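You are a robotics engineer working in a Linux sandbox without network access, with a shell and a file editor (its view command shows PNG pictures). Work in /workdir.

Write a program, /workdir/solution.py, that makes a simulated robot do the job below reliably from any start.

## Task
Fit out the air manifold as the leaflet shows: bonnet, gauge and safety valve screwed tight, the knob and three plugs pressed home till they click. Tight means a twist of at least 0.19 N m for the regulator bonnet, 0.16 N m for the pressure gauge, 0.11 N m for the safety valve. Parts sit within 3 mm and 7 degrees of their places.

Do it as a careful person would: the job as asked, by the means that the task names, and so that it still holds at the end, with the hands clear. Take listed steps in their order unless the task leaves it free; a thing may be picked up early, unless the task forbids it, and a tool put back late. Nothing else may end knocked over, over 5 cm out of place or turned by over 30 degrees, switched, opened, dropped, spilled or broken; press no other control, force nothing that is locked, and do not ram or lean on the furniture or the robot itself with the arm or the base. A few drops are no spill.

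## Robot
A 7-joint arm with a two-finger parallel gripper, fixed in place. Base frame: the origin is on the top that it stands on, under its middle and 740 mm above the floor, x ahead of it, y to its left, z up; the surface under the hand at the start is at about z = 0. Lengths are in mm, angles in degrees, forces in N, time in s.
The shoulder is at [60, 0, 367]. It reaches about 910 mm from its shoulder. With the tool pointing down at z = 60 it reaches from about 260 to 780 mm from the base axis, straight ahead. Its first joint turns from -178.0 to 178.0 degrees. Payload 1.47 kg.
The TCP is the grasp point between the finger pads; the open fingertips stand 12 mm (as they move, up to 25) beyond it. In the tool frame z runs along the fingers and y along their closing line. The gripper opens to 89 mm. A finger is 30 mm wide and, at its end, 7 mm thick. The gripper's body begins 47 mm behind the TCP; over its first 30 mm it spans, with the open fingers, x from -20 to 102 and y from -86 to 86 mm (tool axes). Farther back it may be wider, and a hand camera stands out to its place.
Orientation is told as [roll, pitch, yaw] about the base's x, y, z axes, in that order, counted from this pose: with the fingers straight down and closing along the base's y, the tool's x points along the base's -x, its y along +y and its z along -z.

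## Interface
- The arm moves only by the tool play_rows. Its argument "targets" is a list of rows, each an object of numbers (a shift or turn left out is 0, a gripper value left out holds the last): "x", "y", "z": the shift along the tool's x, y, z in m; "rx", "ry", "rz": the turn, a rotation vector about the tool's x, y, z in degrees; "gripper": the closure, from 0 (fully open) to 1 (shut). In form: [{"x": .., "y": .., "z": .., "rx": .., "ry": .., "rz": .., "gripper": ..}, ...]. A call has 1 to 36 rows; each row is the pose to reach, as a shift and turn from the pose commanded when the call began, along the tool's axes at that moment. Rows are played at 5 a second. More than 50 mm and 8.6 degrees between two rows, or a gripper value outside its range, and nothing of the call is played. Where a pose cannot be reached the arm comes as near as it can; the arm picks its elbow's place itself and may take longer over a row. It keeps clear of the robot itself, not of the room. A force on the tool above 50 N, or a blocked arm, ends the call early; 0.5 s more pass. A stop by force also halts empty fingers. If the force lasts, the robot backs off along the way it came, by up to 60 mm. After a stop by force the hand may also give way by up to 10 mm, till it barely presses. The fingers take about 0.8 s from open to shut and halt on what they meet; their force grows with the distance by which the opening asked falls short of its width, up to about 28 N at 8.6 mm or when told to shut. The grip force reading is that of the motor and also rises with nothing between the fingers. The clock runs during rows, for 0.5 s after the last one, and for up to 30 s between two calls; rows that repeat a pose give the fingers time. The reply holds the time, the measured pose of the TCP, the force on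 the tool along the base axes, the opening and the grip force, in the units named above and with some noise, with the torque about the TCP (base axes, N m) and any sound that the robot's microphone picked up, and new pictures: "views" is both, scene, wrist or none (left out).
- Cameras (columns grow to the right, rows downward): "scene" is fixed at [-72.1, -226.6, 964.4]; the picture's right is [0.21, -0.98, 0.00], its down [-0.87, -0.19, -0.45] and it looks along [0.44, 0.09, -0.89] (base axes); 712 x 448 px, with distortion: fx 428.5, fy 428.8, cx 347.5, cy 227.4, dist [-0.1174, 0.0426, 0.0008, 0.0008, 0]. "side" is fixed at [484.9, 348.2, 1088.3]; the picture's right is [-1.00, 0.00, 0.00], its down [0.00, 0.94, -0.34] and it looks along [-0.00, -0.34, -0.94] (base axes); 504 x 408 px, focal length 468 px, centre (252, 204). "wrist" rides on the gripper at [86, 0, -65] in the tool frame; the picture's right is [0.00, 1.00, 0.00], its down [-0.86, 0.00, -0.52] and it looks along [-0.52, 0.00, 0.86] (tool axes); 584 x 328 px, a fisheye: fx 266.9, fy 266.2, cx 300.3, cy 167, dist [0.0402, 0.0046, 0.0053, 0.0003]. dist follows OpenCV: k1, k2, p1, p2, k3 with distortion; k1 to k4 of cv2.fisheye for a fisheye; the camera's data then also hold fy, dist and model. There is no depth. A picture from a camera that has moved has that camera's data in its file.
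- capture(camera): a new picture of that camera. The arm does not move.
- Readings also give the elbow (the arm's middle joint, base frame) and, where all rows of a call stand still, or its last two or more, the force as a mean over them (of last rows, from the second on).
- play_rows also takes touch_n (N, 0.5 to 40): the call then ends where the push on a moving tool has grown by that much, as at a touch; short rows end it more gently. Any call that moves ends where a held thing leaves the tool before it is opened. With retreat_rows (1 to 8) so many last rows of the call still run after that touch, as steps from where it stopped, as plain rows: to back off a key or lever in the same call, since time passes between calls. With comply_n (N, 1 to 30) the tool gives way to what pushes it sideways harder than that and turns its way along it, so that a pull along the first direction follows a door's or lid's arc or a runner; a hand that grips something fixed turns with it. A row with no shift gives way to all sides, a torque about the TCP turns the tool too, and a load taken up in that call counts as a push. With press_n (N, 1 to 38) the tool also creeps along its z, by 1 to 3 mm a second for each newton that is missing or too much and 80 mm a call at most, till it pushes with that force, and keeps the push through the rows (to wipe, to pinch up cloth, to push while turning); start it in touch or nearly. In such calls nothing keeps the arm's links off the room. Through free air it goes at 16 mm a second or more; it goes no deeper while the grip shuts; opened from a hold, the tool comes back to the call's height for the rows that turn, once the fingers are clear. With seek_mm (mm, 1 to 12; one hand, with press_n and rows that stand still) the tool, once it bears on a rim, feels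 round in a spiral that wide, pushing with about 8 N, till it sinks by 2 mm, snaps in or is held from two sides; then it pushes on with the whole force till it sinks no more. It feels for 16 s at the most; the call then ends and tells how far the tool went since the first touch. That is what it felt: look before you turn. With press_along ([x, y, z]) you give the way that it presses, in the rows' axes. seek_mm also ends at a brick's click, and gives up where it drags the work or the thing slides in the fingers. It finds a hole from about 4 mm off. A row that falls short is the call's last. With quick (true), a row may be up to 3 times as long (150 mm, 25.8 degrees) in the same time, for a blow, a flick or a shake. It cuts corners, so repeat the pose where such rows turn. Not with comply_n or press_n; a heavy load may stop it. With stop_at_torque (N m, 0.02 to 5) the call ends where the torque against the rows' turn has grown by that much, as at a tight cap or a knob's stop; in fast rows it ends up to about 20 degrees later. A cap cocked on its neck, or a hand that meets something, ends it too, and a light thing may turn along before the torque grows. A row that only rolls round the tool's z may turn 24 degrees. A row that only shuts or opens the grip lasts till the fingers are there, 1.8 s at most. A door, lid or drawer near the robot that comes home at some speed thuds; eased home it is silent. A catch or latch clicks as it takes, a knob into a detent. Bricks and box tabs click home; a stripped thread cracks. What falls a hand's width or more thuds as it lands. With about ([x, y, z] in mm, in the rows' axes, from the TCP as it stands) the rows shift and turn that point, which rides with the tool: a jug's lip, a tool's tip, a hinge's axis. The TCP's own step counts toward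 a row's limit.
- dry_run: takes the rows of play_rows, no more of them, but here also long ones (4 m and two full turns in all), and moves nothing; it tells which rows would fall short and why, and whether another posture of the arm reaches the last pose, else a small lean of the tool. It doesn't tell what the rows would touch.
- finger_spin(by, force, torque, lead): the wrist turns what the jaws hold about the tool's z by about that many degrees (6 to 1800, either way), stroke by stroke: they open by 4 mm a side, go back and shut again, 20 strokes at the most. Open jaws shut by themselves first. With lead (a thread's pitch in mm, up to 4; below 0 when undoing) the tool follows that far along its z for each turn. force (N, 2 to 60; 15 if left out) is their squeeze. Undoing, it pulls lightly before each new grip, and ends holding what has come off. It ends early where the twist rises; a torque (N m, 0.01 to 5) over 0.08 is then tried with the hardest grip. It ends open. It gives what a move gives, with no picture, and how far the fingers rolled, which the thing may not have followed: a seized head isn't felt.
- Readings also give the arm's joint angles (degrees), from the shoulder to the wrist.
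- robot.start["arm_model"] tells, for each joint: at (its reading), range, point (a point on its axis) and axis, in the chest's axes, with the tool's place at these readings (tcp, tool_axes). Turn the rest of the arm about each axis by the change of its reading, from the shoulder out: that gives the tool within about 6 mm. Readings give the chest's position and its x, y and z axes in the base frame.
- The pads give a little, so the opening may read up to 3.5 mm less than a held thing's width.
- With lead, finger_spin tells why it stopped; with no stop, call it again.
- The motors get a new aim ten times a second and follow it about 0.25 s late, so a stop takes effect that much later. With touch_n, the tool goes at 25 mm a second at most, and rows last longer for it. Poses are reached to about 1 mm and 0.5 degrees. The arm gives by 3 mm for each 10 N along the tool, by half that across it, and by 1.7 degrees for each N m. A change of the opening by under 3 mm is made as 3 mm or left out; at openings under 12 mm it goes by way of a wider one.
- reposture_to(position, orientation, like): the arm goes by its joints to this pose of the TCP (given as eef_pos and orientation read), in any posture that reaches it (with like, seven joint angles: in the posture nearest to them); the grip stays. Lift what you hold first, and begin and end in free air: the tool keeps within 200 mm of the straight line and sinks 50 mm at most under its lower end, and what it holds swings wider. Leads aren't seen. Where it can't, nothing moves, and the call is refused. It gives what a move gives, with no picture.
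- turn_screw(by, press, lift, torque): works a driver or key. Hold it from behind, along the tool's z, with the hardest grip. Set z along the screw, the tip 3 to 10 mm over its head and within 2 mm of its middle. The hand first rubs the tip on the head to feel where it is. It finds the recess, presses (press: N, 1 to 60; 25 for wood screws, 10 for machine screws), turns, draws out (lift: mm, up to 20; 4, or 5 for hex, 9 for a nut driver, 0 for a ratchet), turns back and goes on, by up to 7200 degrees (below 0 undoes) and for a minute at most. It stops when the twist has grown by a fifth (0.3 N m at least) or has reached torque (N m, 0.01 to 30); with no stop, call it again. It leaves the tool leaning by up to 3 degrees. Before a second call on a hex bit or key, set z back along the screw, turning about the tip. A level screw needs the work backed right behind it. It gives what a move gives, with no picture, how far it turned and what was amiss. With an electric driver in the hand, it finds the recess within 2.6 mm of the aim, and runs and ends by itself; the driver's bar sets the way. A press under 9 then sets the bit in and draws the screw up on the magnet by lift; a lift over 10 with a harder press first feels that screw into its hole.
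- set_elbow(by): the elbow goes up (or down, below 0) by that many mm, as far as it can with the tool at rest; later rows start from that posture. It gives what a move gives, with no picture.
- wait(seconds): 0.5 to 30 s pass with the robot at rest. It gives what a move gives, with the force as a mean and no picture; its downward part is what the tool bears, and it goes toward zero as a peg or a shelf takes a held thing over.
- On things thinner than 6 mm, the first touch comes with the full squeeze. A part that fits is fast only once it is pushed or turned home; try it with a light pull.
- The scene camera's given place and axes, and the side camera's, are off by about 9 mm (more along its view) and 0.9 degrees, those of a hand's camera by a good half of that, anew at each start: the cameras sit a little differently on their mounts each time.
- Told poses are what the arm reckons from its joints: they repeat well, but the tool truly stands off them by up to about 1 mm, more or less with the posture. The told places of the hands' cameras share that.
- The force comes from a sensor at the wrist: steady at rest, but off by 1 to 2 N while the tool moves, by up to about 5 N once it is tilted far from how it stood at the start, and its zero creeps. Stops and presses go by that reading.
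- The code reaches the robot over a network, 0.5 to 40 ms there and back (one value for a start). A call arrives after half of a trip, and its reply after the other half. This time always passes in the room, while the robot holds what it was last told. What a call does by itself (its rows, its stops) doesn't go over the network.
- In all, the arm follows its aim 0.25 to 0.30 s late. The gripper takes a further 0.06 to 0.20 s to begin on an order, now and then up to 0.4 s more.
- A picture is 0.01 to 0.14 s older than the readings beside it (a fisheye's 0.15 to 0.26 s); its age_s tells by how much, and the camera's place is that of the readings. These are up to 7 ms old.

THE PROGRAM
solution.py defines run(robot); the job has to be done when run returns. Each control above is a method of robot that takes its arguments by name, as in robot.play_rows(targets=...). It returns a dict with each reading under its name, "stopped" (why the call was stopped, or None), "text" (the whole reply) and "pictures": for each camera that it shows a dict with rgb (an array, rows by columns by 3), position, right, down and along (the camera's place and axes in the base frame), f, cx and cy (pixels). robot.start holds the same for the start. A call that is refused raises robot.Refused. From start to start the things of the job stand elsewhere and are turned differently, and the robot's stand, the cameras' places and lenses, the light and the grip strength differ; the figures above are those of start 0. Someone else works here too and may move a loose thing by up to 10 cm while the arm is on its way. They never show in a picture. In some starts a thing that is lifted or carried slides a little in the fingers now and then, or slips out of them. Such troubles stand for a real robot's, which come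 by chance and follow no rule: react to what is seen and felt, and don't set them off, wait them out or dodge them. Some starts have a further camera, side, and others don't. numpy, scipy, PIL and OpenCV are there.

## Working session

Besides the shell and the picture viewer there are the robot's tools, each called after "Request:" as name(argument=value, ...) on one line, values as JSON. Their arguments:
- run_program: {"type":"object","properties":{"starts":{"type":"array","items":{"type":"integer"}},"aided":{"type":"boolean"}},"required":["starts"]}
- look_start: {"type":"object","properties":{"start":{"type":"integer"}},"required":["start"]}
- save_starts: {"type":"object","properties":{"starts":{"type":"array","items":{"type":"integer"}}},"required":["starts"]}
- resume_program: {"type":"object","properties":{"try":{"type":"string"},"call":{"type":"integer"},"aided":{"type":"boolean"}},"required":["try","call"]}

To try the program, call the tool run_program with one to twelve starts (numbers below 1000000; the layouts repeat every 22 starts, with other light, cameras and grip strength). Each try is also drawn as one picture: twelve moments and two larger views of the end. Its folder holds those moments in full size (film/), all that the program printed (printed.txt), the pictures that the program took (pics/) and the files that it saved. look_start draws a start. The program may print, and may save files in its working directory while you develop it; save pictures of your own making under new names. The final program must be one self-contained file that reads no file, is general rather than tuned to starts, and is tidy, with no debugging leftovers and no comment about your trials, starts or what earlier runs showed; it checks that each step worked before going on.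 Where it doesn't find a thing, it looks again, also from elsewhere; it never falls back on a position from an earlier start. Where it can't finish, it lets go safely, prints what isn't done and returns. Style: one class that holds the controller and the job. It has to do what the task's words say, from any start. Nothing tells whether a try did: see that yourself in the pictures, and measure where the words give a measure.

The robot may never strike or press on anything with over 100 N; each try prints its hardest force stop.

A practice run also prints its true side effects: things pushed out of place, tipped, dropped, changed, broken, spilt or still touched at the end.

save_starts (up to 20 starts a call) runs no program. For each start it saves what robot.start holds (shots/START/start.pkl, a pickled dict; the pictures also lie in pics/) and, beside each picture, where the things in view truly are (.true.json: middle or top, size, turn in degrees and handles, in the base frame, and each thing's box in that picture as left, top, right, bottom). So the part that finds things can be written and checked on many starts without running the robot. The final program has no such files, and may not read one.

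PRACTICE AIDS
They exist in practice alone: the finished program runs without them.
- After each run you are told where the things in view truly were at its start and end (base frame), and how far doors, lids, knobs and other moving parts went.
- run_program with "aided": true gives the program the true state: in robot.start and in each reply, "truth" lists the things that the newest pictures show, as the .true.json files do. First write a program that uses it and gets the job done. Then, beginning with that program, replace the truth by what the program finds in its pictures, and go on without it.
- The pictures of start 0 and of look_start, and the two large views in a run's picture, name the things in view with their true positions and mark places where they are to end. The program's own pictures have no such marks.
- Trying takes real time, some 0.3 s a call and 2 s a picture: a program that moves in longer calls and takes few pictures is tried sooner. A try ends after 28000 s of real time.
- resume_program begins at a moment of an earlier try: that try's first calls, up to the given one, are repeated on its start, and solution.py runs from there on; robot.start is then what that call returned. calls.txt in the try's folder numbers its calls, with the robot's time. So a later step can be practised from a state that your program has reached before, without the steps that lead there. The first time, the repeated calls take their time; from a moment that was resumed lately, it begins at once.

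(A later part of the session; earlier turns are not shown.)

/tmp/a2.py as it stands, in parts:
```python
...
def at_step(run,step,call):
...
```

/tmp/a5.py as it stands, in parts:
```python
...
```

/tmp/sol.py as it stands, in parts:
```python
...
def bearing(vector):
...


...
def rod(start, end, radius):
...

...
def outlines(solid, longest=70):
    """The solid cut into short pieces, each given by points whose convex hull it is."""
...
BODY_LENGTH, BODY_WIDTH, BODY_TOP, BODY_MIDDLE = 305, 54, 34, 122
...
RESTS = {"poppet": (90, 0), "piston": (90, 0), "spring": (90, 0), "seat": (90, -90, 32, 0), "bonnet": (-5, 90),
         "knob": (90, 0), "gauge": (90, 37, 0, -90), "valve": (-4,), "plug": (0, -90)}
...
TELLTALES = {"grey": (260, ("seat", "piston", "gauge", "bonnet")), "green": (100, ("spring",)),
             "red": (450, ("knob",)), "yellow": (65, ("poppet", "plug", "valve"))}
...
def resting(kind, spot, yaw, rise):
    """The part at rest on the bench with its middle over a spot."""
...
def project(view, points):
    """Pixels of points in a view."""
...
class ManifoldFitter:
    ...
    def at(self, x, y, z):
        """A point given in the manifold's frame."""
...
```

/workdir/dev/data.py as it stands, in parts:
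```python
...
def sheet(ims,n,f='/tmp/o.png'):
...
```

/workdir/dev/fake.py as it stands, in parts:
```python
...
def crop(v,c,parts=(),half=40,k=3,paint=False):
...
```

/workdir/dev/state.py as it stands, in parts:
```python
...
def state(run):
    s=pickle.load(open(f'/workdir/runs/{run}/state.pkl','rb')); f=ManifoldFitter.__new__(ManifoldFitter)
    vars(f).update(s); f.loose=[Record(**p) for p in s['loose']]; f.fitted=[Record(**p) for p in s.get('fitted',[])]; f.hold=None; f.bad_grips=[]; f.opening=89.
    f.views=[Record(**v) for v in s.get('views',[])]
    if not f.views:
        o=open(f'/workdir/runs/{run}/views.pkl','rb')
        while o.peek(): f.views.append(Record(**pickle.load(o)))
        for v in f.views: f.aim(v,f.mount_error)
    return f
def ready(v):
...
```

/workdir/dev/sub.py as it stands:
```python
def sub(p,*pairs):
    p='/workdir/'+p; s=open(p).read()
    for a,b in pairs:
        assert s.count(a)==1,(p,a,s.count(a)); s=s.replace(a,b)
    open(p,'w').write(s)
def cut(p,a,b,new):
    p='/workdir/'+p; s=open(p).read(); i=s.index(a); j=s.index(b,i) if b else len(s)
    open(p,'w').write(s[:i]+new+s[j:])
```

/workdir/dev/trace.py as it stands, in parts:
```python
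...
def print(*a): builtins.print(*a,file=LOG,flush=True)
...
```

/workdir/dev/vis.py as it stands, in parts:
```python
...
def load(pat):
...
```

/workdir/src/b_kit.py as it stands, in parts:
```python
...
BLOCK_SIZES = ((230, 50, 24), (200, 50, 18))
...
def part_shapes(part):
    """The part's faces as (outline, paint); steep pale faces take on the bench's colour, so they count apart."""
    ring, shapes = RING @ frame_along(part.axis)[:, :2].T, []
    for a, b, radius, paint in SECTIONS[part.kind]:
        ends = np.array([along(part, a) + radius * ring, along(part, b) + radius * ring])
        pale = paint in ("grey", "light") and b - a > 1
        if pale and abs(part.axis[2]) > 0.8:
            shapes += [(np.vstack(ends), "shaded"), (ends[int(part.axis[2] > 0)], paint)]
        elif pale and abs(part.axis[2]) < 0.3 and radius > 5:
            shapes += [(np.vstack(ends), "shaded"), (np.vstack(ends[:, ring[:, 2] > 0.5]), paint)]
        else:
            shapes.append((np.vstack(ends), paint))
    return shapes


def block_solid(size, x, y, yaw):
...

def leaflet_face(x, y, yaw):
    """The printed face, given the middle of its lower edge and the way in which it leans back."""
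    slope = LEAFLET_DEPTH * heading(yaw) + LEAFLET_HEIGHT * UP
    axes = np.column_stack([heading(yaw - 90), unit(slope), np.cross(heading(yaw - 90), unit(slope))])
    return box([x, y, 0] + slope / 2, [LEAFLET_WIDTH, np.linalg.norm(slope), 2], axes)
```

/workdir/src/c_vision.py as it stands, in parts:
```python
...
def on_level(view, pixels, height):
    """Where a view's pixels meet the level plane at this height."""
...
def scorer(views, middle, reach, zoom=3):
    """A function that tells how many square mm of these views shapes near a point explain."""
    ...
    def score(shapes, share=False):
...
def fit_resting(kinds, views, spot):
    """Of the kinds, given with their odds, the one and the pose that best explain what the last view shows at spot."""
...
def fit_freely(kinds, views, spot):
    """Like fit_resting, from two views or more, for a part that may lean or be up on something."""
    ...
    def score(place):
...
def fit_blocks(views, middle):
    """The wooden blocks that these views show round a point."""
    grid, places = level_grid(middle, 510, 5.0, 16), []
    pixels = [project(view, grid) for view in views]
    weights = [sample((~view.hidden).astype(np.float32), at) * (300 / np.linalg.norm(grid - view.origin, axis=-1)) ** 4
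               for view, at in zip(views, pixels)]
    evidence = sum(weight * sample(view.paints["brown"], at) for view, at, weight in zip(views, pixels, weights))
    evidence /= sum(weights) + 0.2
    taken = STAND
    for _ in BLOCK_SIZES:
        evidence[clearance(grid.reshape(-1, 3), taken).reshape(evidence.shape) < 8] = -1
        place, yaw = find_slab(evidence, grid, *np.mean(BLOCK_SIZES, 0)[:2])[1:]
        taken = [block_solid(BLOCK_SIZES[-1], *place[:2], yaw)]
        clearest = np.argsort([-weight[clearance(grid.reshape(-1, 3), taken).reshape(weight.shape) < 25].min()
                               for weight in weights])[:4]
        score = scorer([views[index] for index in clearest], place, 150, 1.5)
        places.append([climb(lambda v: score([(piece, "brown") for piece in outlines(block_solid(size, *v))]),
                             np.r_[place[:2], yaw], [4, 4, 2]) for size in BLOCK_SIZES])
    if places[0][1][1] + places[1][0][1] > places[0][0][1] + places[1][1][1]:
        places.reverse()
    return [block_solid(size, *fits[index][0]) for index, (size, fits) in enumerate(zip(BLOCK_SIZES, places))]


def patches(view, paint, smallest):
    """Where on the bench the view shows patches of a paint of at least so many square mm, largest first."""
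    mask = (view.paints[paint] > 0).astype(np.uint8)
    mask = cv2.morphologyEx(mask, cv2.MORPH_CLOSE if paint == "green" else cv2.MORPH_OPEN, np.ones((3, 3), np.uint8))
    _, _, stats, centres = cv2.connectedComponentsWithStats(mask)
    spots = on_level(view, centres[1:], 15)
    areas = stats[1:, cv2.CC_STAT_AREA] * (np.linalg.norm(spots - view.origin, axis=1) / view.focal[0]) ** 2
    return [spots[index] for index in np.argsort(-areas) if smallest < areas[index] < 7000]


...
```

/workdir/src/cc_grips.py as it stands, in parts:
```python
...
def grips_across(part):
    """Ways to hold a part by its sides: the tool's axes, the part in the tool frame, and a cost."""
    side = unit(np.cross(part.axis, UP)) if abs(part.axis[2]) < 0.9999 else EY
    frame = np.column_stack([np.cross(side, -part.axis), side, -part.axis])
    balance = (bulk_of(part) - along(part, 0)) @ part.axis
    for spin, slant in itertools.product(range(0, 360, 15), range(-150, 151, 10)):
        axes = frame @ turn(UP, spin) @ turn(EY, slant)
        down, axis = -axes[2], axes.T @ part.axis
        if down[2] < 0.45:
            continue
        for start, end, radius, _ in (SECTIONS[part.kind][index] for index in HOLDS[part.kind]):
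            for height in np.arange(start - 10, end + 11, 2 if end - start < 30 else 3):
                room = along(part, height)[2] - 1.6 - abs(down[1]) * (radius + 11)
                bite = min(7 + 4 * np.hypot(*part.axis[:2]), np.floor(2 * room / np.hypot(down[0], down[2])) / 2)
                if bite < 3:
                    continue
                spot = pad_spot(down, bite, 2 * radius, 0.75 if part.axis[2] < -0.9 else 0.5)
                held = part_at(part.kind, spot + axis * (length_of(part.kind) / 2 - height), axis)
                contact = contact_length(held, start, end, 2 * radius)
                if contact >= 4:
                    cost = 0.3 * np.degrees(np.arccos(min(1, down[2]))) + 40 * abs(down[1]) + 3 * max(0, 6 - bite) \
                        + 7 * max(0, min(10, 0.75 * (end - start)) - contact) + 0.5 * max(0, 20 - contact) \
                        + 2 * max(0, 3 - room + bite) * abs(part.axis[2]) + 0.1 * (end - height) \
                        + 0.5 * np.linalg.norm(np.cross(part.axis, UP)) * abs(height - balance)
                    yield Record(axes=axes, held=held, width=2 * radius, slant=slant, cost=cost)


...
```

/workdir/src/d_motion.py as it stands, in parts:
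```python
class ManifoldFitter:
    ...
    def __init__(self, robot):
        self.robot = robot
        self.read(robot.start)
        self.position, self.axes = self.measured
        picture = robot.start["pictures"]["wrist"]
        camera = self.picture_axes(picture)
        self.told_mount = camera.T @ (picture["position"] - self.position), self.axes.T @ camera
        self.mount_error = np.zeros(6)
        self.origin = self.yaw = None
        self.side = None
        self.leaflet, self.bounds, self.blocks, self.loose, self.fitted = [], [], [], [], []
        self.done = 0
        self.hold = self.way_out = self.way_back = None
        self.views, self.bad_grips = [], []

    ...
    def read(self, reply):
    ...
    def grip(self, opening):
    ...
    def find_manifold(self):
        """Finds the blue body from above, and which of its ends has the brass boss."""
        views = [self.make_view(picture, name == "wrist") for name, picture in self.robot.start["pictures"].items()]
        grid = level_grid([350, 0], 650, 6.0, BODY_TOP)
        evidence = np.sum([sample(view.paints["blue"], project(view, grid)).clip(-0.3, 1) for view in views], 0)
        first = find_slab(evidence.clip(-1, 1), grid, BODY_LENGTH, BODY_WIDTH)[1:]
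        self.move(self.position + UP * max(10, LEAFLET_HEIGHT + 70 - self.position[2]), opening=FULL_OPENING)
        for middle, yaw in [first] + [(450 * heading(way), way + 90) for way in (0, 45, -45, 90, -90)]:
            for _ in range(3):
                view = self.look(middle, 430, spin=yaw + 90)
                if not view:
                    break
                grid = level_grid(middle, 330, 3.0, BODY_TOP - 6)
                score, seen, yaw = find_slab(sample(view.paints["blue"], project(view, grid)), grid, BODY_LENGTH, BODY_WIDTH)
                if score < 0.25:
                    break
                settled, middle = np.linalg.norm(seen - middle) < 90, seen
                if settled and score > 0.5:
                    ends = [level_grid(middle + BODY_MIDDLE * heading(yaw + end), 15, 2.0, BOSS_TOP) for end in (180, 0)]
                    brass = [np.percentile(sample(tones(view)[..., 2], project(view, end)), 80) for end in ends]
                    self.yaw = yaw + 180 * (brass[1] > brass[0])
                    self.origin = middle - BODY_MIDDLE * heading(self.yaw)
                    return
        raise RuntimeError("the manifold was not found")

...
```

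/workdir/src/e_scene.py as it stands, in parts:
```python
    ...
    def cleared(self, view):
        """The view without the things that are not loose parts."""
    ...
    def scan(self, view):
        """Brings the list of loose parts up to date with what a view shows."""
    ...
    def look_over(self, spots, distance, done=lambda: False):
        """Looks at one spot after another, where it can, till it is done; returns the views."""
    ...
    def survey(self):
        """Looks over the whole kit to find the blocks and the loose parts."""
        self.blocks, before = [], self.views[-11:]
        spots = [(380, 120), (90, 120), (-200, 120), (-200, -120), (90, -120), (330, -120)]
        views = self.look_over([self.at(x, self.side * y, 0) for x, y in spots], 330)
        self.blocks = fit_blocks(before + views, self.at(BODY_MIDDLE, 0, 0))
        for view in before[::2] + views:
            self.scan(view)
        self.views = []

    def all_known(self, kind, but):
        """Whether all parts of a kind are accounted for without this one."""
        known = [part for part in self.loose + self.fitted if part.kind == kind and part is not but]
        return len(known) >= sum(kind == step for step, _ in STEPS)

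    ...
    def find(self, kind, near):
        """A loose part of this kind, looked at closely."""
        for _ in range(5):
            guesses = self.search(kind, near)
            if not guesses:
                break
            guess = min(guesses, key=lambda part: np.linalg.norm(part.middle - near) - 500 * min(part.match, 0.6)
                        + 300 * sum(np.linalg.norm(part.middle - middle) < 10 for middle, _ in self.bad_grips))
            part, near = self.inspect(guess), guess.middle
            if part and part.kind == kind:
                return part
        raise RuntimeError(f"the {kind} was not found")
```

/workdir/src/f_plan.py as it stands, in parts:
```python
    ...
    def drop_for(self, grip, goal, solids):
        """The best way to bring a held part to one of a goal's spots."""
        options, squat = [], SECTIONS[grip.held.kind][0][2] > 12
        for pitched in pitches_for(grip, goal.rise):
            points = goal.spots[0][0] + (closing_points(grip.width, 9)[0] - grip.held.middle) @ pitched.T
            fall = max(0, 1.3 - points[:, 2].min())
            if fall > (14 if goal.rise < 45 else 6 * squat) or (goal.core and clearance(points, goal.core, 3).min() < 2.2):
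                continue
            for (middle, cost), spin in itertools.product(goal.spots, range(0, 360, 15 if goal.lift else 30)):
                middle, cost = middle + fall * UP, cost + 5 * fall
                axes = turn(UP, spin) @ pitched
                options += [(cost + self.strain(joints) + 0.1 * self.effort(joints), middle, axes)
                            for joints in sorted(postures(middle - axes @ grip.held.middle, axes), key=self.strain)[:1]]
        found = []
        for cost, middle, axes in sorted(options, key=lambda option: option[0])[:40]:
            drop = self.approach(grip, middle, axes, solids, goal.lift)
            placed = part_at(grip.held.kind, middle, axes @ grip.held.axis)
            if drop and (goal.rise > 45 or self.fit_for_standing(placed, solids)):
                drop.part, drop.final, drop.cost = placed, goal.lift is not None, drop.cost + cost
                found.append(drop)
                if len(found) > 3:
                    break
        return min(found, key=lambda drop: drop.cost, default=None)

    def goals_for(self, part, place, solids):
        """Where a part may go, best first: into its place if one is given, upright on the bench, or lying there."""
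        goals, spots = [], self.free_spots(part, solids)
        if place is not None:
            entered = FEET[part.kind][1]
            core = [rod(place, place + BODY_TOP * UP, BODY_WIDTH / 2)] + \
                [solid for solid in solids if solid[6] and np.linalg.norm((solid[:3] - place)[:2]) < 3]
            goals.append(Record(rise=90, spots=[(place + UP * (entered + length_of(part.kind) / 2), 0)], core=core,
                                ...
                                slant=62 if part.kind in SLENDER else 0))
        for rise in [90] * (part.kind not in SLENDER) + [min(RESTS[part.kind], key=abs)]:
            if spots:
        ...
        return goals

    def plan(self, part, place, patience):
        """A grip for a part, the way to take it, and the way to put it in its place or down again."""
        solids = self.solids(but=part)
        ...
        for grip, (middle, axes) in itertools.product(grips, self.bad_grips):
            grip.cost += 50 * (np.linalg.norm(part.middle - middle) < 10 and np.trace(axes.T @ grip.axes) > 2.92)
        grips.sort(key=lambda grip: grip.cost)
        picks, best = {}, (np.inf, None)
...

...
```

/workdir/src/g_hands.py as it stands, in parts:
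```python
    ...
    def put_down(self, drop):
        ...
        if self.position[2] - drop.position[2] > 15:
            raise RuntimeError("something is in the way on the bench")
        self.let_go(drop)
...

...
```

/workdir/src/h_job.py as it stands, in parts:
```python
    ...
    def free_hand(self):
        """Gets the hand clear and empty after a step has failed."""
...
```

View /tmp/o.png

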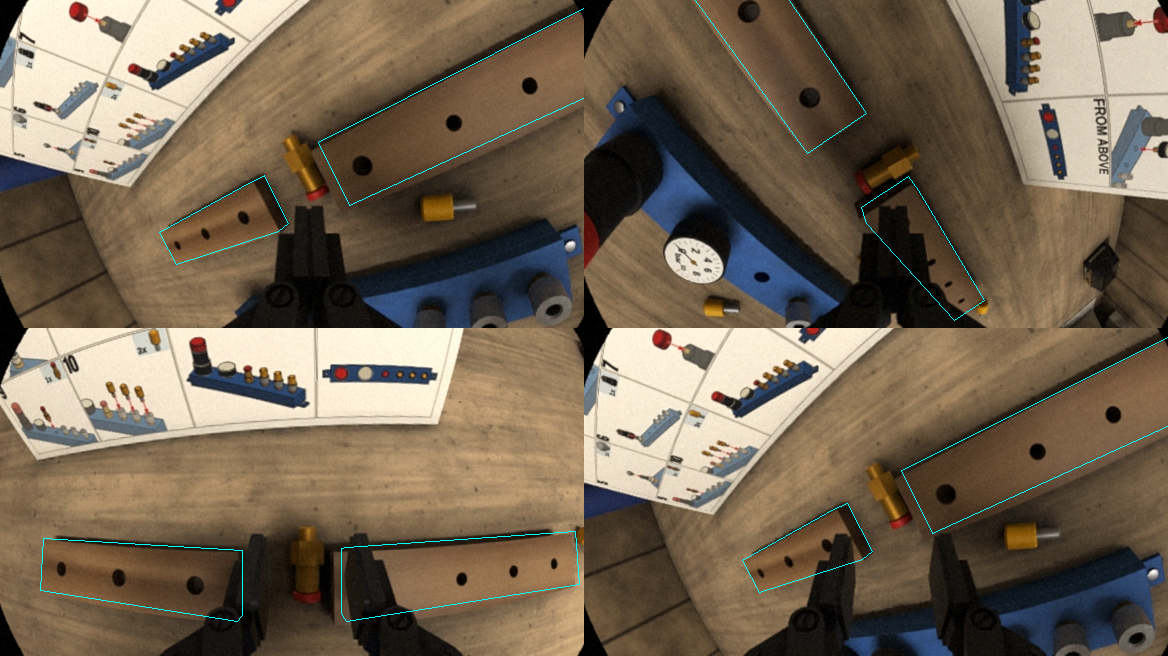

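```bash
cd /workdir; cat > /tmp/a9.py <<'E'
import sys,pickle,time,glob,os
sys.path.insert(0,'/workdir/dev')
from state import *
for d in sorted(glob.glob('runs/02[68]_*')+glob.glob('runs/033_*')):
    run=d[5:]
    if not os.path.exists(d+'/views.pkl'): continue
    f=state(run); St=pickle.load(open(d+'/steps.pkl','rb'))
    seq=[(n,st['blocks']) for n,st in St.values()]+[(9999,f.blocks)]; out=[]; last=None
    for n,B in seq:
        if last is not None and np.allclose(B,last): continue
        last=B; e=[]
        for b,name in zip(B,('plug block','drilled block')):
            T=[(abs(v.call-n),t) for v in f.views for t in v.truth or [] if t['name']==name]
            if not T: e.append('?'); continue
            t=min(T,key=lambda x:x[0])[1]; R=b[7:].reshape(3,3); dd=(b[:3]-t['centre'])@R
            e.append('%d,%d,%d'%(round(dd[0]),round(dd[1]),round((bearing(R[:,0])-t['yaw']+90)%180-90)))
        out.append(' '.join(e))
    print(run,' | '.join(out))
print(t, [t for v in f.views for t in v.truth if t['name']=='plug block'][0])
E
python3 /tmp/a9.py
```

```text
026_start44 0,-2,0 2,-3,-1
026_start45 0,-2,0 0,-2,0 | -1,-2,1 1,-1,0
026_start47 0,-1,0 1,-1,0
026_start48 0,-3,0 0,0,0
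026_start49 1,-2,0 2,-1,1
026_start50 1,-1,0 1,-2,0 | 0,-2,1 2,-2,0
026_start51 0,-1,0 0,-2,0 | -2,-2,0 1,-1,1
026_start52 0,-2,0 1,-2,0
026_start53 0,-2,0 1,-2,0
026_start54 -2,-1,0 -1,-1,0
028_start46 -1,-1,0 0,0,0 | 0,0,0 1,-1,0
028_start50 1,-1,0 1,-2,0 | -1,-2,0 1,-1,0
028_start56 0,-3,0 1,-1,1
028_start58 0,0,0 1,0,0
028_start59 0,-2,0 1,-1,1
028_start60 0,-3,0 1,-1,0 | 1,0,0 3,-1,0
028_start61 1,-1,0 0,-1,0
028_start62 -1,-2,0 1,-3,0
028_start63 0,-1,0 1,-3,1 | -1,-1,0 1,-2,0
028_start64 -1,-2,0 2,-3,0
033_start57 0,-1,0 1,-1,0 | 1,-2,0 2,-2,0 | 0,-3,1 2,-2,0 | 1,-3,1 2,-2,0 | -1,-2,1 0,-1,1
033_start65 0,-2,0 1,-2,0 | -1,0,0 1,0,0 | -1,0,0 0,-1,0 | -1,0,0 0,0,0
033_start66 -1,-3,0 1,-2,0 | -1,-2,1 2,0,1 | -1,-2,1 1,-1,1 | -1,-4,1 1,-3,0
033_start67 1,-1,0 1,-1,0 | 0,-1,0 0,-1,1 | -1,-2,0 2,-1,0 | 0,-1,0 1,-1,0 | 0,-2,0 1,-1,0 | 0,-1,0 1,-1,0
033_start68 0,-1,0 0,0,0 | -1,-1,0 0,-1,0
033_start69 1,-2,0 1,-1,0 | -17,-3,1 1,-1,0 | 279,372,73 1,-2,0 | -9,-1,0 1,0,0
033_start70 0,-1,0 1,1,0 | 0,-1,1 1,0,0 | 0,-3,1 -1,1,0
033_start71 0,-3,0 2,-3,1 | 0,-2,0 2,-1,1 | 1,-2,0 2,-1,0
033_start72 1,-1,0 1,0,0 | 1,-1,0 1,-1,0 | -1,-2,1 0,0,1
033_start73 0,-1,0 0,-1,0 | 2,-1,0 2,-1,0 | -1,-2,0 1,0,1 | 2,-1,0 1,-1,0
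033_start74 1,-1,0 1,0,0 | -1,-2,0 1,0,0 | 1,-1,0 1,-2,0
033_start75 0,0,0 1,-1,1 | 3,-1,1 3,0,0 | 3,-1,1 4,-1,0
{'name': 'drilled block', 'centre': [330.0, 600.0, 9.0], 'size': [200.0, 50.0, 18.0], 'yaw': -90.0, 'tilt': 0, 'foot_top_z': [0.0, 18.0]} {'name': 'plug block', 'centre': [348.0, 316.0, 12.0], 'size': [230.0, 50.0, 24.0], 'yaw': -92.0, 'tilt': 0, 'foot_top_z': [0.0, 24.0]}
```

```bash
cd /workdir; grep -n "^#428-428\|^#44[0-9]\|^#45[0-9]\|SLID\|#43" runs/033_start71/log.txt | cut -c1-420 | tail -8; cat > /tmp/b1.py <<'E'
import sys,pickle,time
sys.path.insert(0,'/workdir/dev')
from state import *
f=state('033_start71'); ims=[]
for b in f.blocks: print(b[:6],bearing(b[7:].reshape(3,3)[:,0]))
for v in f.views:
    if 440<v.call<=465:
        print(v.call,v.tool[0],[(t['name'],t['centre'],t['yaw']) for t in v.truth if 'block' in t['name'] or 'seat' in t['name'] or 'safety' in t['name']])
        im=v.rgb[...,::-1].copy()
        for b in f.blocks:
            for pts in outlines(b,1000): cv2.polylines(im,[cv2.convexHull(np.int32(project(v,pts)))],True,(255,255,0),1)
        ims.append(im)
sheet(ims[:2],2)
E
python3 /tmp/b1.py
```

```text
81:    SLID w 24.0 TRUE [568.0, 371.0, 70.0] d[-3.2  1.1  1.8] tilt 56 expect tilt 90 tool [2.7 2.  1.8]
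83:    SLID w 24.0 TRUE [560.0, 375.0, 70.0] d[2.4 3.8 2.1] tilt 56 expect tilt 90 tool [3.8 2.4 2.1]
106:#428-428 t593 plan(<seat [545.7 247.7   9. ] ax[   0    0 -100] m0.90> [449.5 222.7  -0.3] 100) -> (<grip sl-120 w12.6 c25 tipH-4> <at [545.7 261.8  34.4] q[ 45  75   0  48 -39 104 143] op26.6 c14> <at [450.9   2.6  30.4] q[ -7  16   0 145  79  28  39] op26.6 c66>)
107:#432-434 t604 last_look -> ([ 0. -0.  0.] R)
109:#441 t623 put_down(<at [450.9   2.6  30.4] q[ -7  16   0 145  79  28  39] op26.6 c66>) RAISED RuntimeError('something is in the way on the bench')
112:#448 t630 put_down(<at [450.9   2.6  30.4] q[ -7  16   0 145  79  28  39] op26.6 c51>) RAISED RuntimeError('something is in the way on the bench')
113:#453 t636 put_down(<at [450.9   2.6  30.4] q[ -7  16   0 145  79  28  39] op26.6 c51>) RAISED RuntimeError('something is in the way on the bench')
114:#458 t641 put_down(<at [450.9   2.6  30.4] q[ -7  16   0 145  79  28  39] op26.6 c51>) RAISED RuntimeError('something is in the way on the bench')
[373.37 -40.21  12.   115.    25.    12.  ] 46.26297763666882
[580.39 175.17   9.   100.    25.     9.  ] 50.32320740302411
441 [545.6 261.5  94.3] [('spring seat', [545.0, 248.0, 69.0], -60.0), ('safety valve', [434.0, -29.0, 11.0], -71.0), ('drilled block', [578.0, 174.0, 9.0], -130.0), ('plug block', [371.0, -40.0, 12.0], -134.0)]
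446 [451.8   2.5  90.8] [('spring seat', [464.0, 25.0, 77.0], -30.0), ('safety valve', [434.0, -29.0, 11.0], -71.0), ('plug block', [371.0, -40.0, 12.0], -134.0), ('drilled block', [578.0, 174.0, 9.0], -130.0)]
451 [451.1   2.9  90.7] [('spring seat', [464.0, 26.0, 77.0], -30.0), ('safety valve', [434.0, -29.0, 11.0], -71.0), ('plug block', [371.0, -40.0, 12.0], -134.0), ('drilled block', [578.0, 174.0, 9.0], -130.0)]
456 [450.9   2.3  90.7] [('spring seat', [463.0, 25.0, 77.0], -30.0), ('safety valve', [434.0, -29.0, 11.0], -71.0), ('plug block', [371.0, -40.0, 12.0], -134.0), ('drilled block', [578.0, 174.0, 9.0], -130.0)]
461 [450.8   2.1  90.2] [('spring seat', [463.0, 25.0, 76.0], -30.0), ('safety valve', [434.0, -29.0, 11.0], -71.0), ('plug block', [371.0, -40.0, 12.0], -134.0), ('drilled block', [578.0, 174.0, 9.0], -130.0)]
```

View /tmp/o.png

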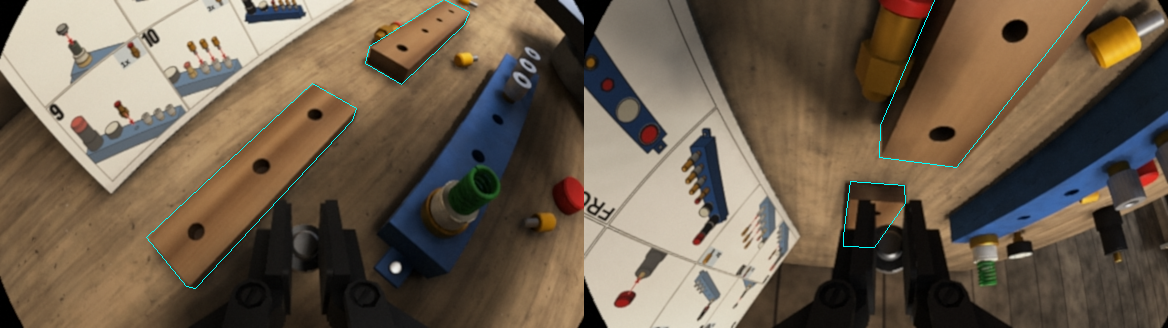

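```bash
cd /workdir; python3 - <<'E'
import sys; sys.path.insert(0,'/workdir/dev')
from sub import *
cut('src/b_kit.py','        pale = paint in','    return shapes','''        if paint not in ("grey", "light") or b - a < 1 or radius < 5:
            shapes.append((np.vstack(ends), paint))
            continue
        shapes.append((np.vstack(ends), "shaded"))
        if abs(part.axis[2]) > 0.45:
            shapes.append((ends[int(part.axis[2] > 0)], paint))
        if (ring[:, 2] > 0.5).sum() > 1:
            shapes.append((np.vstack(ends[:, ring[:, 2] > 0.5]), paint))
''')
sub('src/b_kit.py',('def leaflet_face(','''def block_shapes(block):
    return [(piece, "brown") for piece in outlines(block)]


def leaflet_face('''))
sub('src/c_vision.py',('''score([(piece, "brown") for piece in outlines(block_solid(size, *v))]),
                             np.r_[place[:2], yaw], [4, 4, 2]) for size in BLOCK_SIZES])''','''score(block_shapes(block_solid(size, *v))), np.r_[place[:2], yaw], [4, 4, 2])
                       for size in BLOCK_SIZES])'''))
cut('src/e_scene.py','        self.blocks, before = [], self.views[-11:]','        for view in before[::2] + views:','''        known, self.blocks, before = self.blocks, [], self.views[-11:]
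        spots = [(380, 120), (90, 120), (-200, 120), (-200, -120), (90, -120), (330, -120)]
        try:
            views = self.look_over([self.at(x, self.side * y, 0) for x, y in spots], 330)
        finally:
            self.blocks = known

        def shown(block):
            return scorer(views, block[:3], 150, 1.5)(block_shapes(block))

        if not known or (views and False):
            pass
''')
E
grep -n "self.blocks" src/*.py
```

```text
src/d_motion.py:17:        self.leaflet, self.bounds, self.blocks, self.loose, self.fitted = [], [], [], [], []
src/d_motion.py:95:        return STAND + self.manifold_solids() + self.leaflet + self.bounds + self.blocks + parts
src/d_motion.py:207:        if not self.blocks:
src/e_scene.py:41:        footprints = [block * np.r_[1, 1, 0, 1, 1, 0.01, np.ones(10)] for block in self.blocks]
src/e_scene.py:43:                       shadow_of(view, self.blocks, 1) & ~shadow_of(view, footprints))
src/e_scene.py:76:                if self.blocks:
src/e_scene.py:82:        known, self.blocks, before = self.blocks, [], self.views[-11:]
src/e_scene.py:87:            self.blocks = known
```

```bash
cd /workdir; python3 - <<'E'
import sys; sys.path.insert(0,'/workdir/dev')
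from sub import *
cut('src/e_scene.py','        known, self.blocks, before = ','    def all_known','''        before = self.views[-11:]
        spots = [(380, 120), (90, 120), (-200, 120), (-200, -120), (90, -120), (330, -120)]
        views = self.look_over([self.at(x, self.side * y, 0) for x, y in spots], 330)
        if not self.blocks or (len(views) > 3 and not all(still_there(views, block) for block in self.blocks)):
            self.blocks = fit_blocks(before + views, self.at(BODY_MIDDLE, 0, 0))
            for view in before[::2] + views:
                self.scan(view)
        self.views = []

''')
sub('src/c_vision.py',('def patches(view','''def still_there(views, block):
    return any(scorer([view], block[:3], 150, 1.5)(block_shapes(block), True) > 0.35 for view in views)


def patches(view'''))
sub('src/d_motion.py',('self.views, self.bad_grips = [], []','self.views, self.bad_grips, self.bumps = [], [], []'),
 ('self.bounds + self.blocks + parts','self.bounds + self.blocks + self.bumps + parts'))
sub('src/g_hands.py',('''            raise RuntimeError("something is in the way on the bench")''','''            self.bumps.append(rod(drop.part.middle * [1, 1, 0], drop.part.middle + self.position - drop.position, 15))
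            raise RuntimeError("something is in the way on the bench")'''))
sub('src/h_job.py',('''        for _ in range(3):
            with contextlib.suppress(RuntimeError):
                self.free_hand()
                break
''','''        for _ in range(5):
            with contextlib.suppress(RuntimeError):
                self.free_hand()
                break
        if self.hold:
            raise RuntimeError(f"the {self.hold.held.kind} could not be put down")
'''))
sub('src/cc_grips.py',('range(-150, 151, 10)','range(-170, 181, 10)'))
sub('src/f_plan.py',('(14 if goal.rise < 45 else 6 * squat)','(14 if abs(goal.rise) < 45 else 6 * squat)'),
 ('(goal.rise > 45 or self.fit','(abs(goal.rise) > 45 or self.fit'),
 ('''into its place if one is given, upright on the bench, or lying there."""''','''into its place if one is given, or on the bench: upright, lying, inverted."""'''),
 ('[min(RESTS[part.kind], key=abs)]:','[min(RESTS[part.kind], key=abs)] + [-90] * int(part.axis[2] < -0.9):'),
 ('''            grip.cost += 50 * (np.linalg.norm(part.middle - middle) < 10 and np.trace(axes.T @ grip.axes) > 2.92)
''','''            if np.linalg.norm(part.middle - middle) < 10:
                grip.cost += 35 * (np.trace(axes.T @ grip.axes) > 2.92) + 25 * (abs(axes[:, 1] @ grip.axes[:, 1]) > 0.95)
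'''))
sub('dev/state.py',('f.bad_grips=[];','f.bad_grips=[]; f.bumps=[];'))
E
sed -i 's/f.bad_grips=\[\];/f.bad_grips=[]; f.bumps=[];/' dev/fake.py
cat > /tmp/b2.py <<'E'
import sys,pickle,time,re
sys.path.insert(0,'/workdir/dev'); sys.path.insert(0,'/tmp')
from a2 import *
for run in ('033_start69','033_start71','033_start57'):
    f=at_step(run,0,100); f.blocks=pickle.load(open(f'/workdir/runs/{run}/steps.pkl','rb'))[0][1]['blocks']
    for lo,hi in re.findall(r'#(\d+)-(\d+) t\d+ survey',open(f'/workdir/runs/{run}/log.txt').read()):
        V=[ready(v) for v in f.views if int(lo)<v.call<=int(hi)]
        print(run,lo,len(V),[round(max(scorer([v],b[:3],150,1.5)(block_shapes(b),True) for v in V),2) for b in f.blocks])
f=at_step('033_start75',3,330); f.loose=[p for p in f.loose if p.kind!='seat']; p=resting('seat',[134.6,609],0,-90)
for n in range(4):
    g,pk,dr=f.plan(p,f.at(0,0,0),100*(n+1)); print(g.slant,g.cost,pk.cost,dr.cost,dr.part.middle,dr.part.axis,dr.final); p=dr.part
    if dr.final: break
f=state('033_start71'); f.loose=[]
for lo,hi in [(322,328),(347,356),(393,400),(262,268),(295,302)]:
    V=[f.cleared(ready(v)) for v in f.views if lo<v.call<=hi][-2:]
    T=[t for t in V[-1].truth if 'seat' in t['name']][0]; c=np.array(T['centre'],float)
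    kinds={k:0.85 if k!='seat' else 1 for k in TELLTALES['grey'][1]}
    spot=on_level(V[-1],project(V[-1],c+[2,-2,0]),15)
    for p in (fit_resting(kinds,V,spot),fit_freely(kinds,V,spot)):
        print(lo,T['tilt'],p.kind,p.middle-c,p.axis,round(p.score),round(p.match,2))
E
python3 /tmp/b2.py; python3 /tmp/a5.py | awk 'NR%3==1'; cat /tmp/t4.py
```

```text
033_start69 49 6 [np.float64(0.43), np.float64(0.86)]
033_start69 98 6 [np.float64(0.43), np.float64(0.88)]
033_start69 483 6 [np.float64(0.42), np.float64(0.61)]
033_start69 732 6 [np.float64(0.41), np.float64(0.89)]
033_start69 801 6 [np.float64(0.41), np.float64(0.89)]
033_start69 866 6 [np.float64(0.55), np.float64(0.55)]
033_start71 42 6 [np.float64(0.24), np.float64(0.7)]
033_start71 114 6 [np.float64(0.69), np.float64(0.71)]
033_start71 374 6 [np.float64(0.31), np.float64(0.69)]
033_start71 599 6 [np.float64(0.73), np.float64(0.84)]
033_start71 790 6 [np.float64(0.74), np.float64(0.83)]
033_start57 44 6 [np.float64(0.19), np.float64(0.89)]
033_start57 163 6 [np.float64(0.58), np.float64(0.64)]
033_start57 281 6 [np.float64(0.57), np.float64(0.64)]
033_start57 619 6 [np.float64(0.59), np.float64(0.63)]
033_start57 1068 6 [np.float64(0.46), np.float64(0.91)]
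180 6.450000000000002 1.9999970253758654 38.10719017142629 [ 99.41 464.82   9.  ] [ 0. -0. -1.] False
-130 35.45 7.567842075734183 75.554692618988 [ 59.5  404.76  18.29] [ 0.87 -0.5  -0.  ] False
-40 36.222317491425784 57.75378227663999 41.91653615006249 [ 59.53 384.76   9.  ] [-0. -0.  1.] False
0 6.35000036222548 17.91867234680584 10.371248579298278 [209.25 574.98  89.7 ] [-0.  0.  1.] True
322 56 seat [ 0.37 -0.22  0.18] [-0.53  0.67  0.53] 302 0.67
322 56 seat [-3.48  0.16  0.68] [ 0.89  0.44 -0.09] 312 0.68
347 56 seat [-3.81 -0.9   2.  ] [0.98 0.21 0.  ] 225 0.55
347 56 seat [-0.49 -0.54 -1.49] [0.88 0.2  0.43] 255 0.68
393 56 seat [-0.61 -0.31  0.18] [ 0.84 -0.11  0.53] 299 0.69
393 56 seat [-0.5  -0.86 -0.36] [ 0.89 -0.09  0.44] 320 0.75
262 180 seat [ 0.3  -0.17  0.  ] [-0.  0. -1.] 407 0.88
262 180 seat [ 0.34 -0.19  0.27] [-0.02  0.01 -1.  ] 432 0.88
295 180 seat [-0.25 -0.28  0.  ] [ 0. -0. -1.] 412 0.89
295 180 seat [ 0.61 -0.39 -0.06] [-0.18  0.03 -0.98] 434 0.89
202 90 piston [-0.94 -0.23  0.  ] [-0.31  0.95  0.  ] 496 0.7
219 90 piston [-0.6  -0.22  0.  ] [-0.3   0.95  0.  ] 510 0.69
247 90 piston [ 3.41 -2.77  0.  ] [ 0.16 -0.99  0.  ] 303 0.41
265 90 piston [-0.41 -0.07  0.  ] [-0.88 -0.48  0.  ] 549 0.82
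290 90 piston [-0.01 -1.02  0.  ] [0.02 1.   0.  ] 534 0.71
333 90 piston [-0.76  0.14  0.  ] [0.02 1.   0.  ] 522 0.73
351 90 piston [-0.32 -0.17  0.  ] [-0.  1.  0.] 542 0.73
152 0 piston [-0.26 -0.64  0.  ] [ 0. -0.  1.] 560 0.76
import sys; sys.path.insert(0,'/workdir/dev')
from fake import *
from multiprocessing import Pool
def one(S):
    out=[]; res=[]
    D=dataset(S,lambda t:t.split()[-1] in SECTIONS or t in('survey','calib')); f=world(S); f.loose=[]
    for v in D.views:
        if v.tag=='survey': f.scan(v)
    n0=' '.join(sorted(p.kind[:3] for p in f.loose))
    for v in D.views:
        k=v.tag.split()[-1]; c=on_level(v,v.centre,15)
        T=[t for t in v.truth if t['name']==v.tag]
        if not T: continue
        t=min(T,key=lambda t:np.linalg.norm(t['centre']-c)); tc=np.array(t['centre'])
        f.scan(v)
        p=min(f.loose,key=lambda p:np.linalg.norm(p.middle-tc))
        paint=[a for a in TELLTALES if p.kind in TELLTALES[a][1]][0]
        others=[w for w in D.views if 20<np.degrees(np.arccos(min(1,unit(w.origin-tc)@unit(v.origin-tc))))<50]
        w=max(others,key=lambda w:sight(w,p)); vs=[f.cleared(w),f.cleared(v)]
        spot=min(patches(vs[-1],paint,50),key=lambda s:np.linalg.norm(s-p.middle))
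        p=fit_resting(dict.fromkeys(TELLTALES[paint][1],1),vs,spot)
        t0=time.time(); q=fit_freely(dict.fromkeys(TELLTALES[paint][1],1),vs,spot); dt=time.time()-t0
        e=p.middle-tc; tilt=np.degrees(np.arccos(p.axis[2]))
        res.append((k,np.linalg.norm(e[:2]),p.match,q.score/p.score,dt))
        fr=q.score>1.1*p.score
        if p.kind!=k or np.linalg.norm(e)>3 or abs(tilt-t['tilt'])>6 or fr:
            out.append(f"  {k}->{p.kind} at {tc} err {e} tilt {t['tilt']}->{tilt:.0f} match {p.match:.2f} sight {sight(w,p):.2f}"+('' if not fr else f" FREE {q.kind} x{q.score/p.score:.2f} err {q.middle-tc} tilt {np.degrees(np.arccos(q.axis[2])):.0f} match {q.match:.2f}"))
    n1=' '.join(sorted(p.kind[:3] for p in f.loose)); ok='bon gau kno pis plu plu plu pop sea spr val'
    return '\n'.join([f"S{S} L{S%22} "+('' if n0==ok else n0)+' | '+('' if n1==ok else n1)]+out),res
R=[]
with Pool(2) as p:
    for r,res in p.imap(one,STARTS): print(r,flush=True); R+=res
for k in SECTIONS:
    a=np.array([r[1:] for r in R if r[0]==k]); print(k,len(a),'err',np.percentile(a[:,0],[50,90,100]),'match',np.percentile(a[:,1],[0,10,50]),'free',np.percentile(a[:,2],[50,90]),a[:,3].mean().round(1))
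```

```bash
cd /workdir; python3 - <<'E'
import sys; sys.path.insert(0,'/workdir/dev')
from sub import *
cut('src/c_vision.py','def still_there','def patches(view','''def has_moved(views, block):
    return scorer(views, block[:3], 150, 1.5)(block_shapes(block)) < 0


''')
sub('src/e_scene.py',('not all(still_there(views, block) for block in self.blocks)','any(has_moved(views, block) for block in self.blocks)'))
E
cat > /tmp/b3.py <<'E'
import sys,pickle,time,re
sys.path.insert(0,'/workdir/dev'); sys.path.insert(0,'/tmp')
from a2 import *
f=state('033_start71'); f.loose=[]; ims=[]
for lo,hi in [(322,328),(347,356),(393,400)]:
    V=[f.cleared(ready(v)) for v in f.views if lo<v.call<=hi][-2:]
    T=[t for t in V[-1].truth if 'seat' in t['name']][0]; c=np.array(T['centre'],float); print(T)
    kinds={k:0.85 if k!='seat' else 1 for k in TELLTALES['grey'][1]}
    spot=on_level(V[-1],project(V[-1],c+[2,-2,0]),15); p=fit_resting(kinds,V,spot)
    for v in V: ims+=[crop(v,c,half=25,k=4),crop(v,c,[p],half=25,k=4),crop(v,c,half=25,k=4,paint=True)]
sheet(ims,6)
E
python3 /tmp/b3.py; timeout 500 python3 /tmp/t4.py | tail -40
```

```text
{'name': 'spring seat', 'centre': [568.0, 371.0, 10.0], 'size': [24.0, 24.0, 18.0], 'yaw': -168.0, 'tilt': 56, 'foot_top_z': [-9.0, 29.0]}
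{'name': 'spring seat', 'centre': [560.0, 375.0, 10.0], 'size': [24.0, 24.0, 18.0], 'yaw': 85.0, 'tilt': 56, 'foot_top_z': [-9.0, 29.0]}
{'name': 'spring seat', 'centre': [565.0, 374.0, 10.0], 'size': [24.0, 24.0, 18.0], 'yaw': 77.0, 'tilt': 56, 'foot_top_z': [-6.0, 26.0]}
S0 L0  | 
S23 L1  | 
S24 L2  | 
S25 L3  | 
S26 L4 bon kno pis plu plu plu pop sea spr val | 
  valve->valve at [595. 366.  17.] err [ 1.99  0.6  -5.49] tilt 65->94 match 0.67 sight 0.81 FREE valve x1.33 err [ 1.31 -0.5  -0.67] tilt 62 match 0.87
S27 L5  | 
S28 L6  | 
S7 L7  | bon gau kno pis plu plu plu pop sea sea spr val
  gauge->gauge at [360. 702.  21.] err [ 1.43 -0.53 -0.5 ] tilt 0->0 match 0.70 sight 0.53 FREE gauge x1.10 err [ 1.94 -1.42  1.66] tilt 2 match 0.71
S30 L8  | 
S31 L9  | 
S32 L10  | bon gau kno pis plu plu plu sea spr val
S33 L11  | 
S12 L12  | 
S35 L13  | 
S36 L14 bon gau kno pis plu plu plu pop sea spr | 
  piston->piston at [677. 340.  13.] err [-0.15 -0.49  0.  ] tilt 0->0 match 0.16 sight 0.86 FREE seat x1.27 err [-0.76 -1.99 25.46] tilt 116 match 0.33
  gauge->gauge at [484. 409.  17.] err [ 1.02 -0.33  0.27] tilt 53->53 match 0.88 sight 1.00 FREE gauge x1.12 err [ 0.83 -0.25 -0.74] tilt 53 match 0.89
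S37 L15  | 
S38 L16  | 
S39 L17  | 
S40 L18  | 
S41 L19  | 
  knob->knob at [335. 387.  10.] err [-0.34 -0.61  0.  ] tilt 0->0 match 0.90 sight 0.88 FREE knob x1.10 err [-0.31  0.16 -3.96] tilt 4 match 0.96
S42 L20  | 
S43 L21  | bon gau kno pis plu plu plu plu pop sea spr val
  plug->poppet at [405.  33.  27.] err [ 3.19 -5.   -9.  ] tilt 0->0 match 0.74 sight 0.58 FREE plug x1.85 err [-0.18  0.56  3.55] tilt 5 match 0.90
poppet 21 err [0.69 1.3  1.95] match [0.47 0.57 0.74] free [0.92 1.  ] 0.2
piston 20 err [0.67 1.44 1.95] match [0.16 0.76 0.88] free [1.   1.06] 0.9
spring 20 err [0.7  1.75 2.08] match [0.7  0.72 0.76] free [0.99 1.02] 0.1
seat 20 err [0.59 1.57 2.01] match [0.75 0.79 0.88] free [0.99 1.01] 0.8
bonnet 22 err [1.14 1.91 2.22] match [0.84 0.85 0.9 ] free [1.03 1.08] 0.7
knob 21 err [0.46 0.95 1.52] match [0.84 0.86 0.88] free [1.08 1.09] 0.1
gauge 21 err [0.84 1.28 1.52] match [0.68 0.72 0.88] free [0.95 1.07] 1.1
valve 20 err [0.7  1.61 2.08] match [0.67 0.78 0.85] free [1.   1.03] 0.5
plug 63 err [0.65 1.58 5.93] match [0.66 0.79 0.85] free [1.02 1.04] 0.3
```

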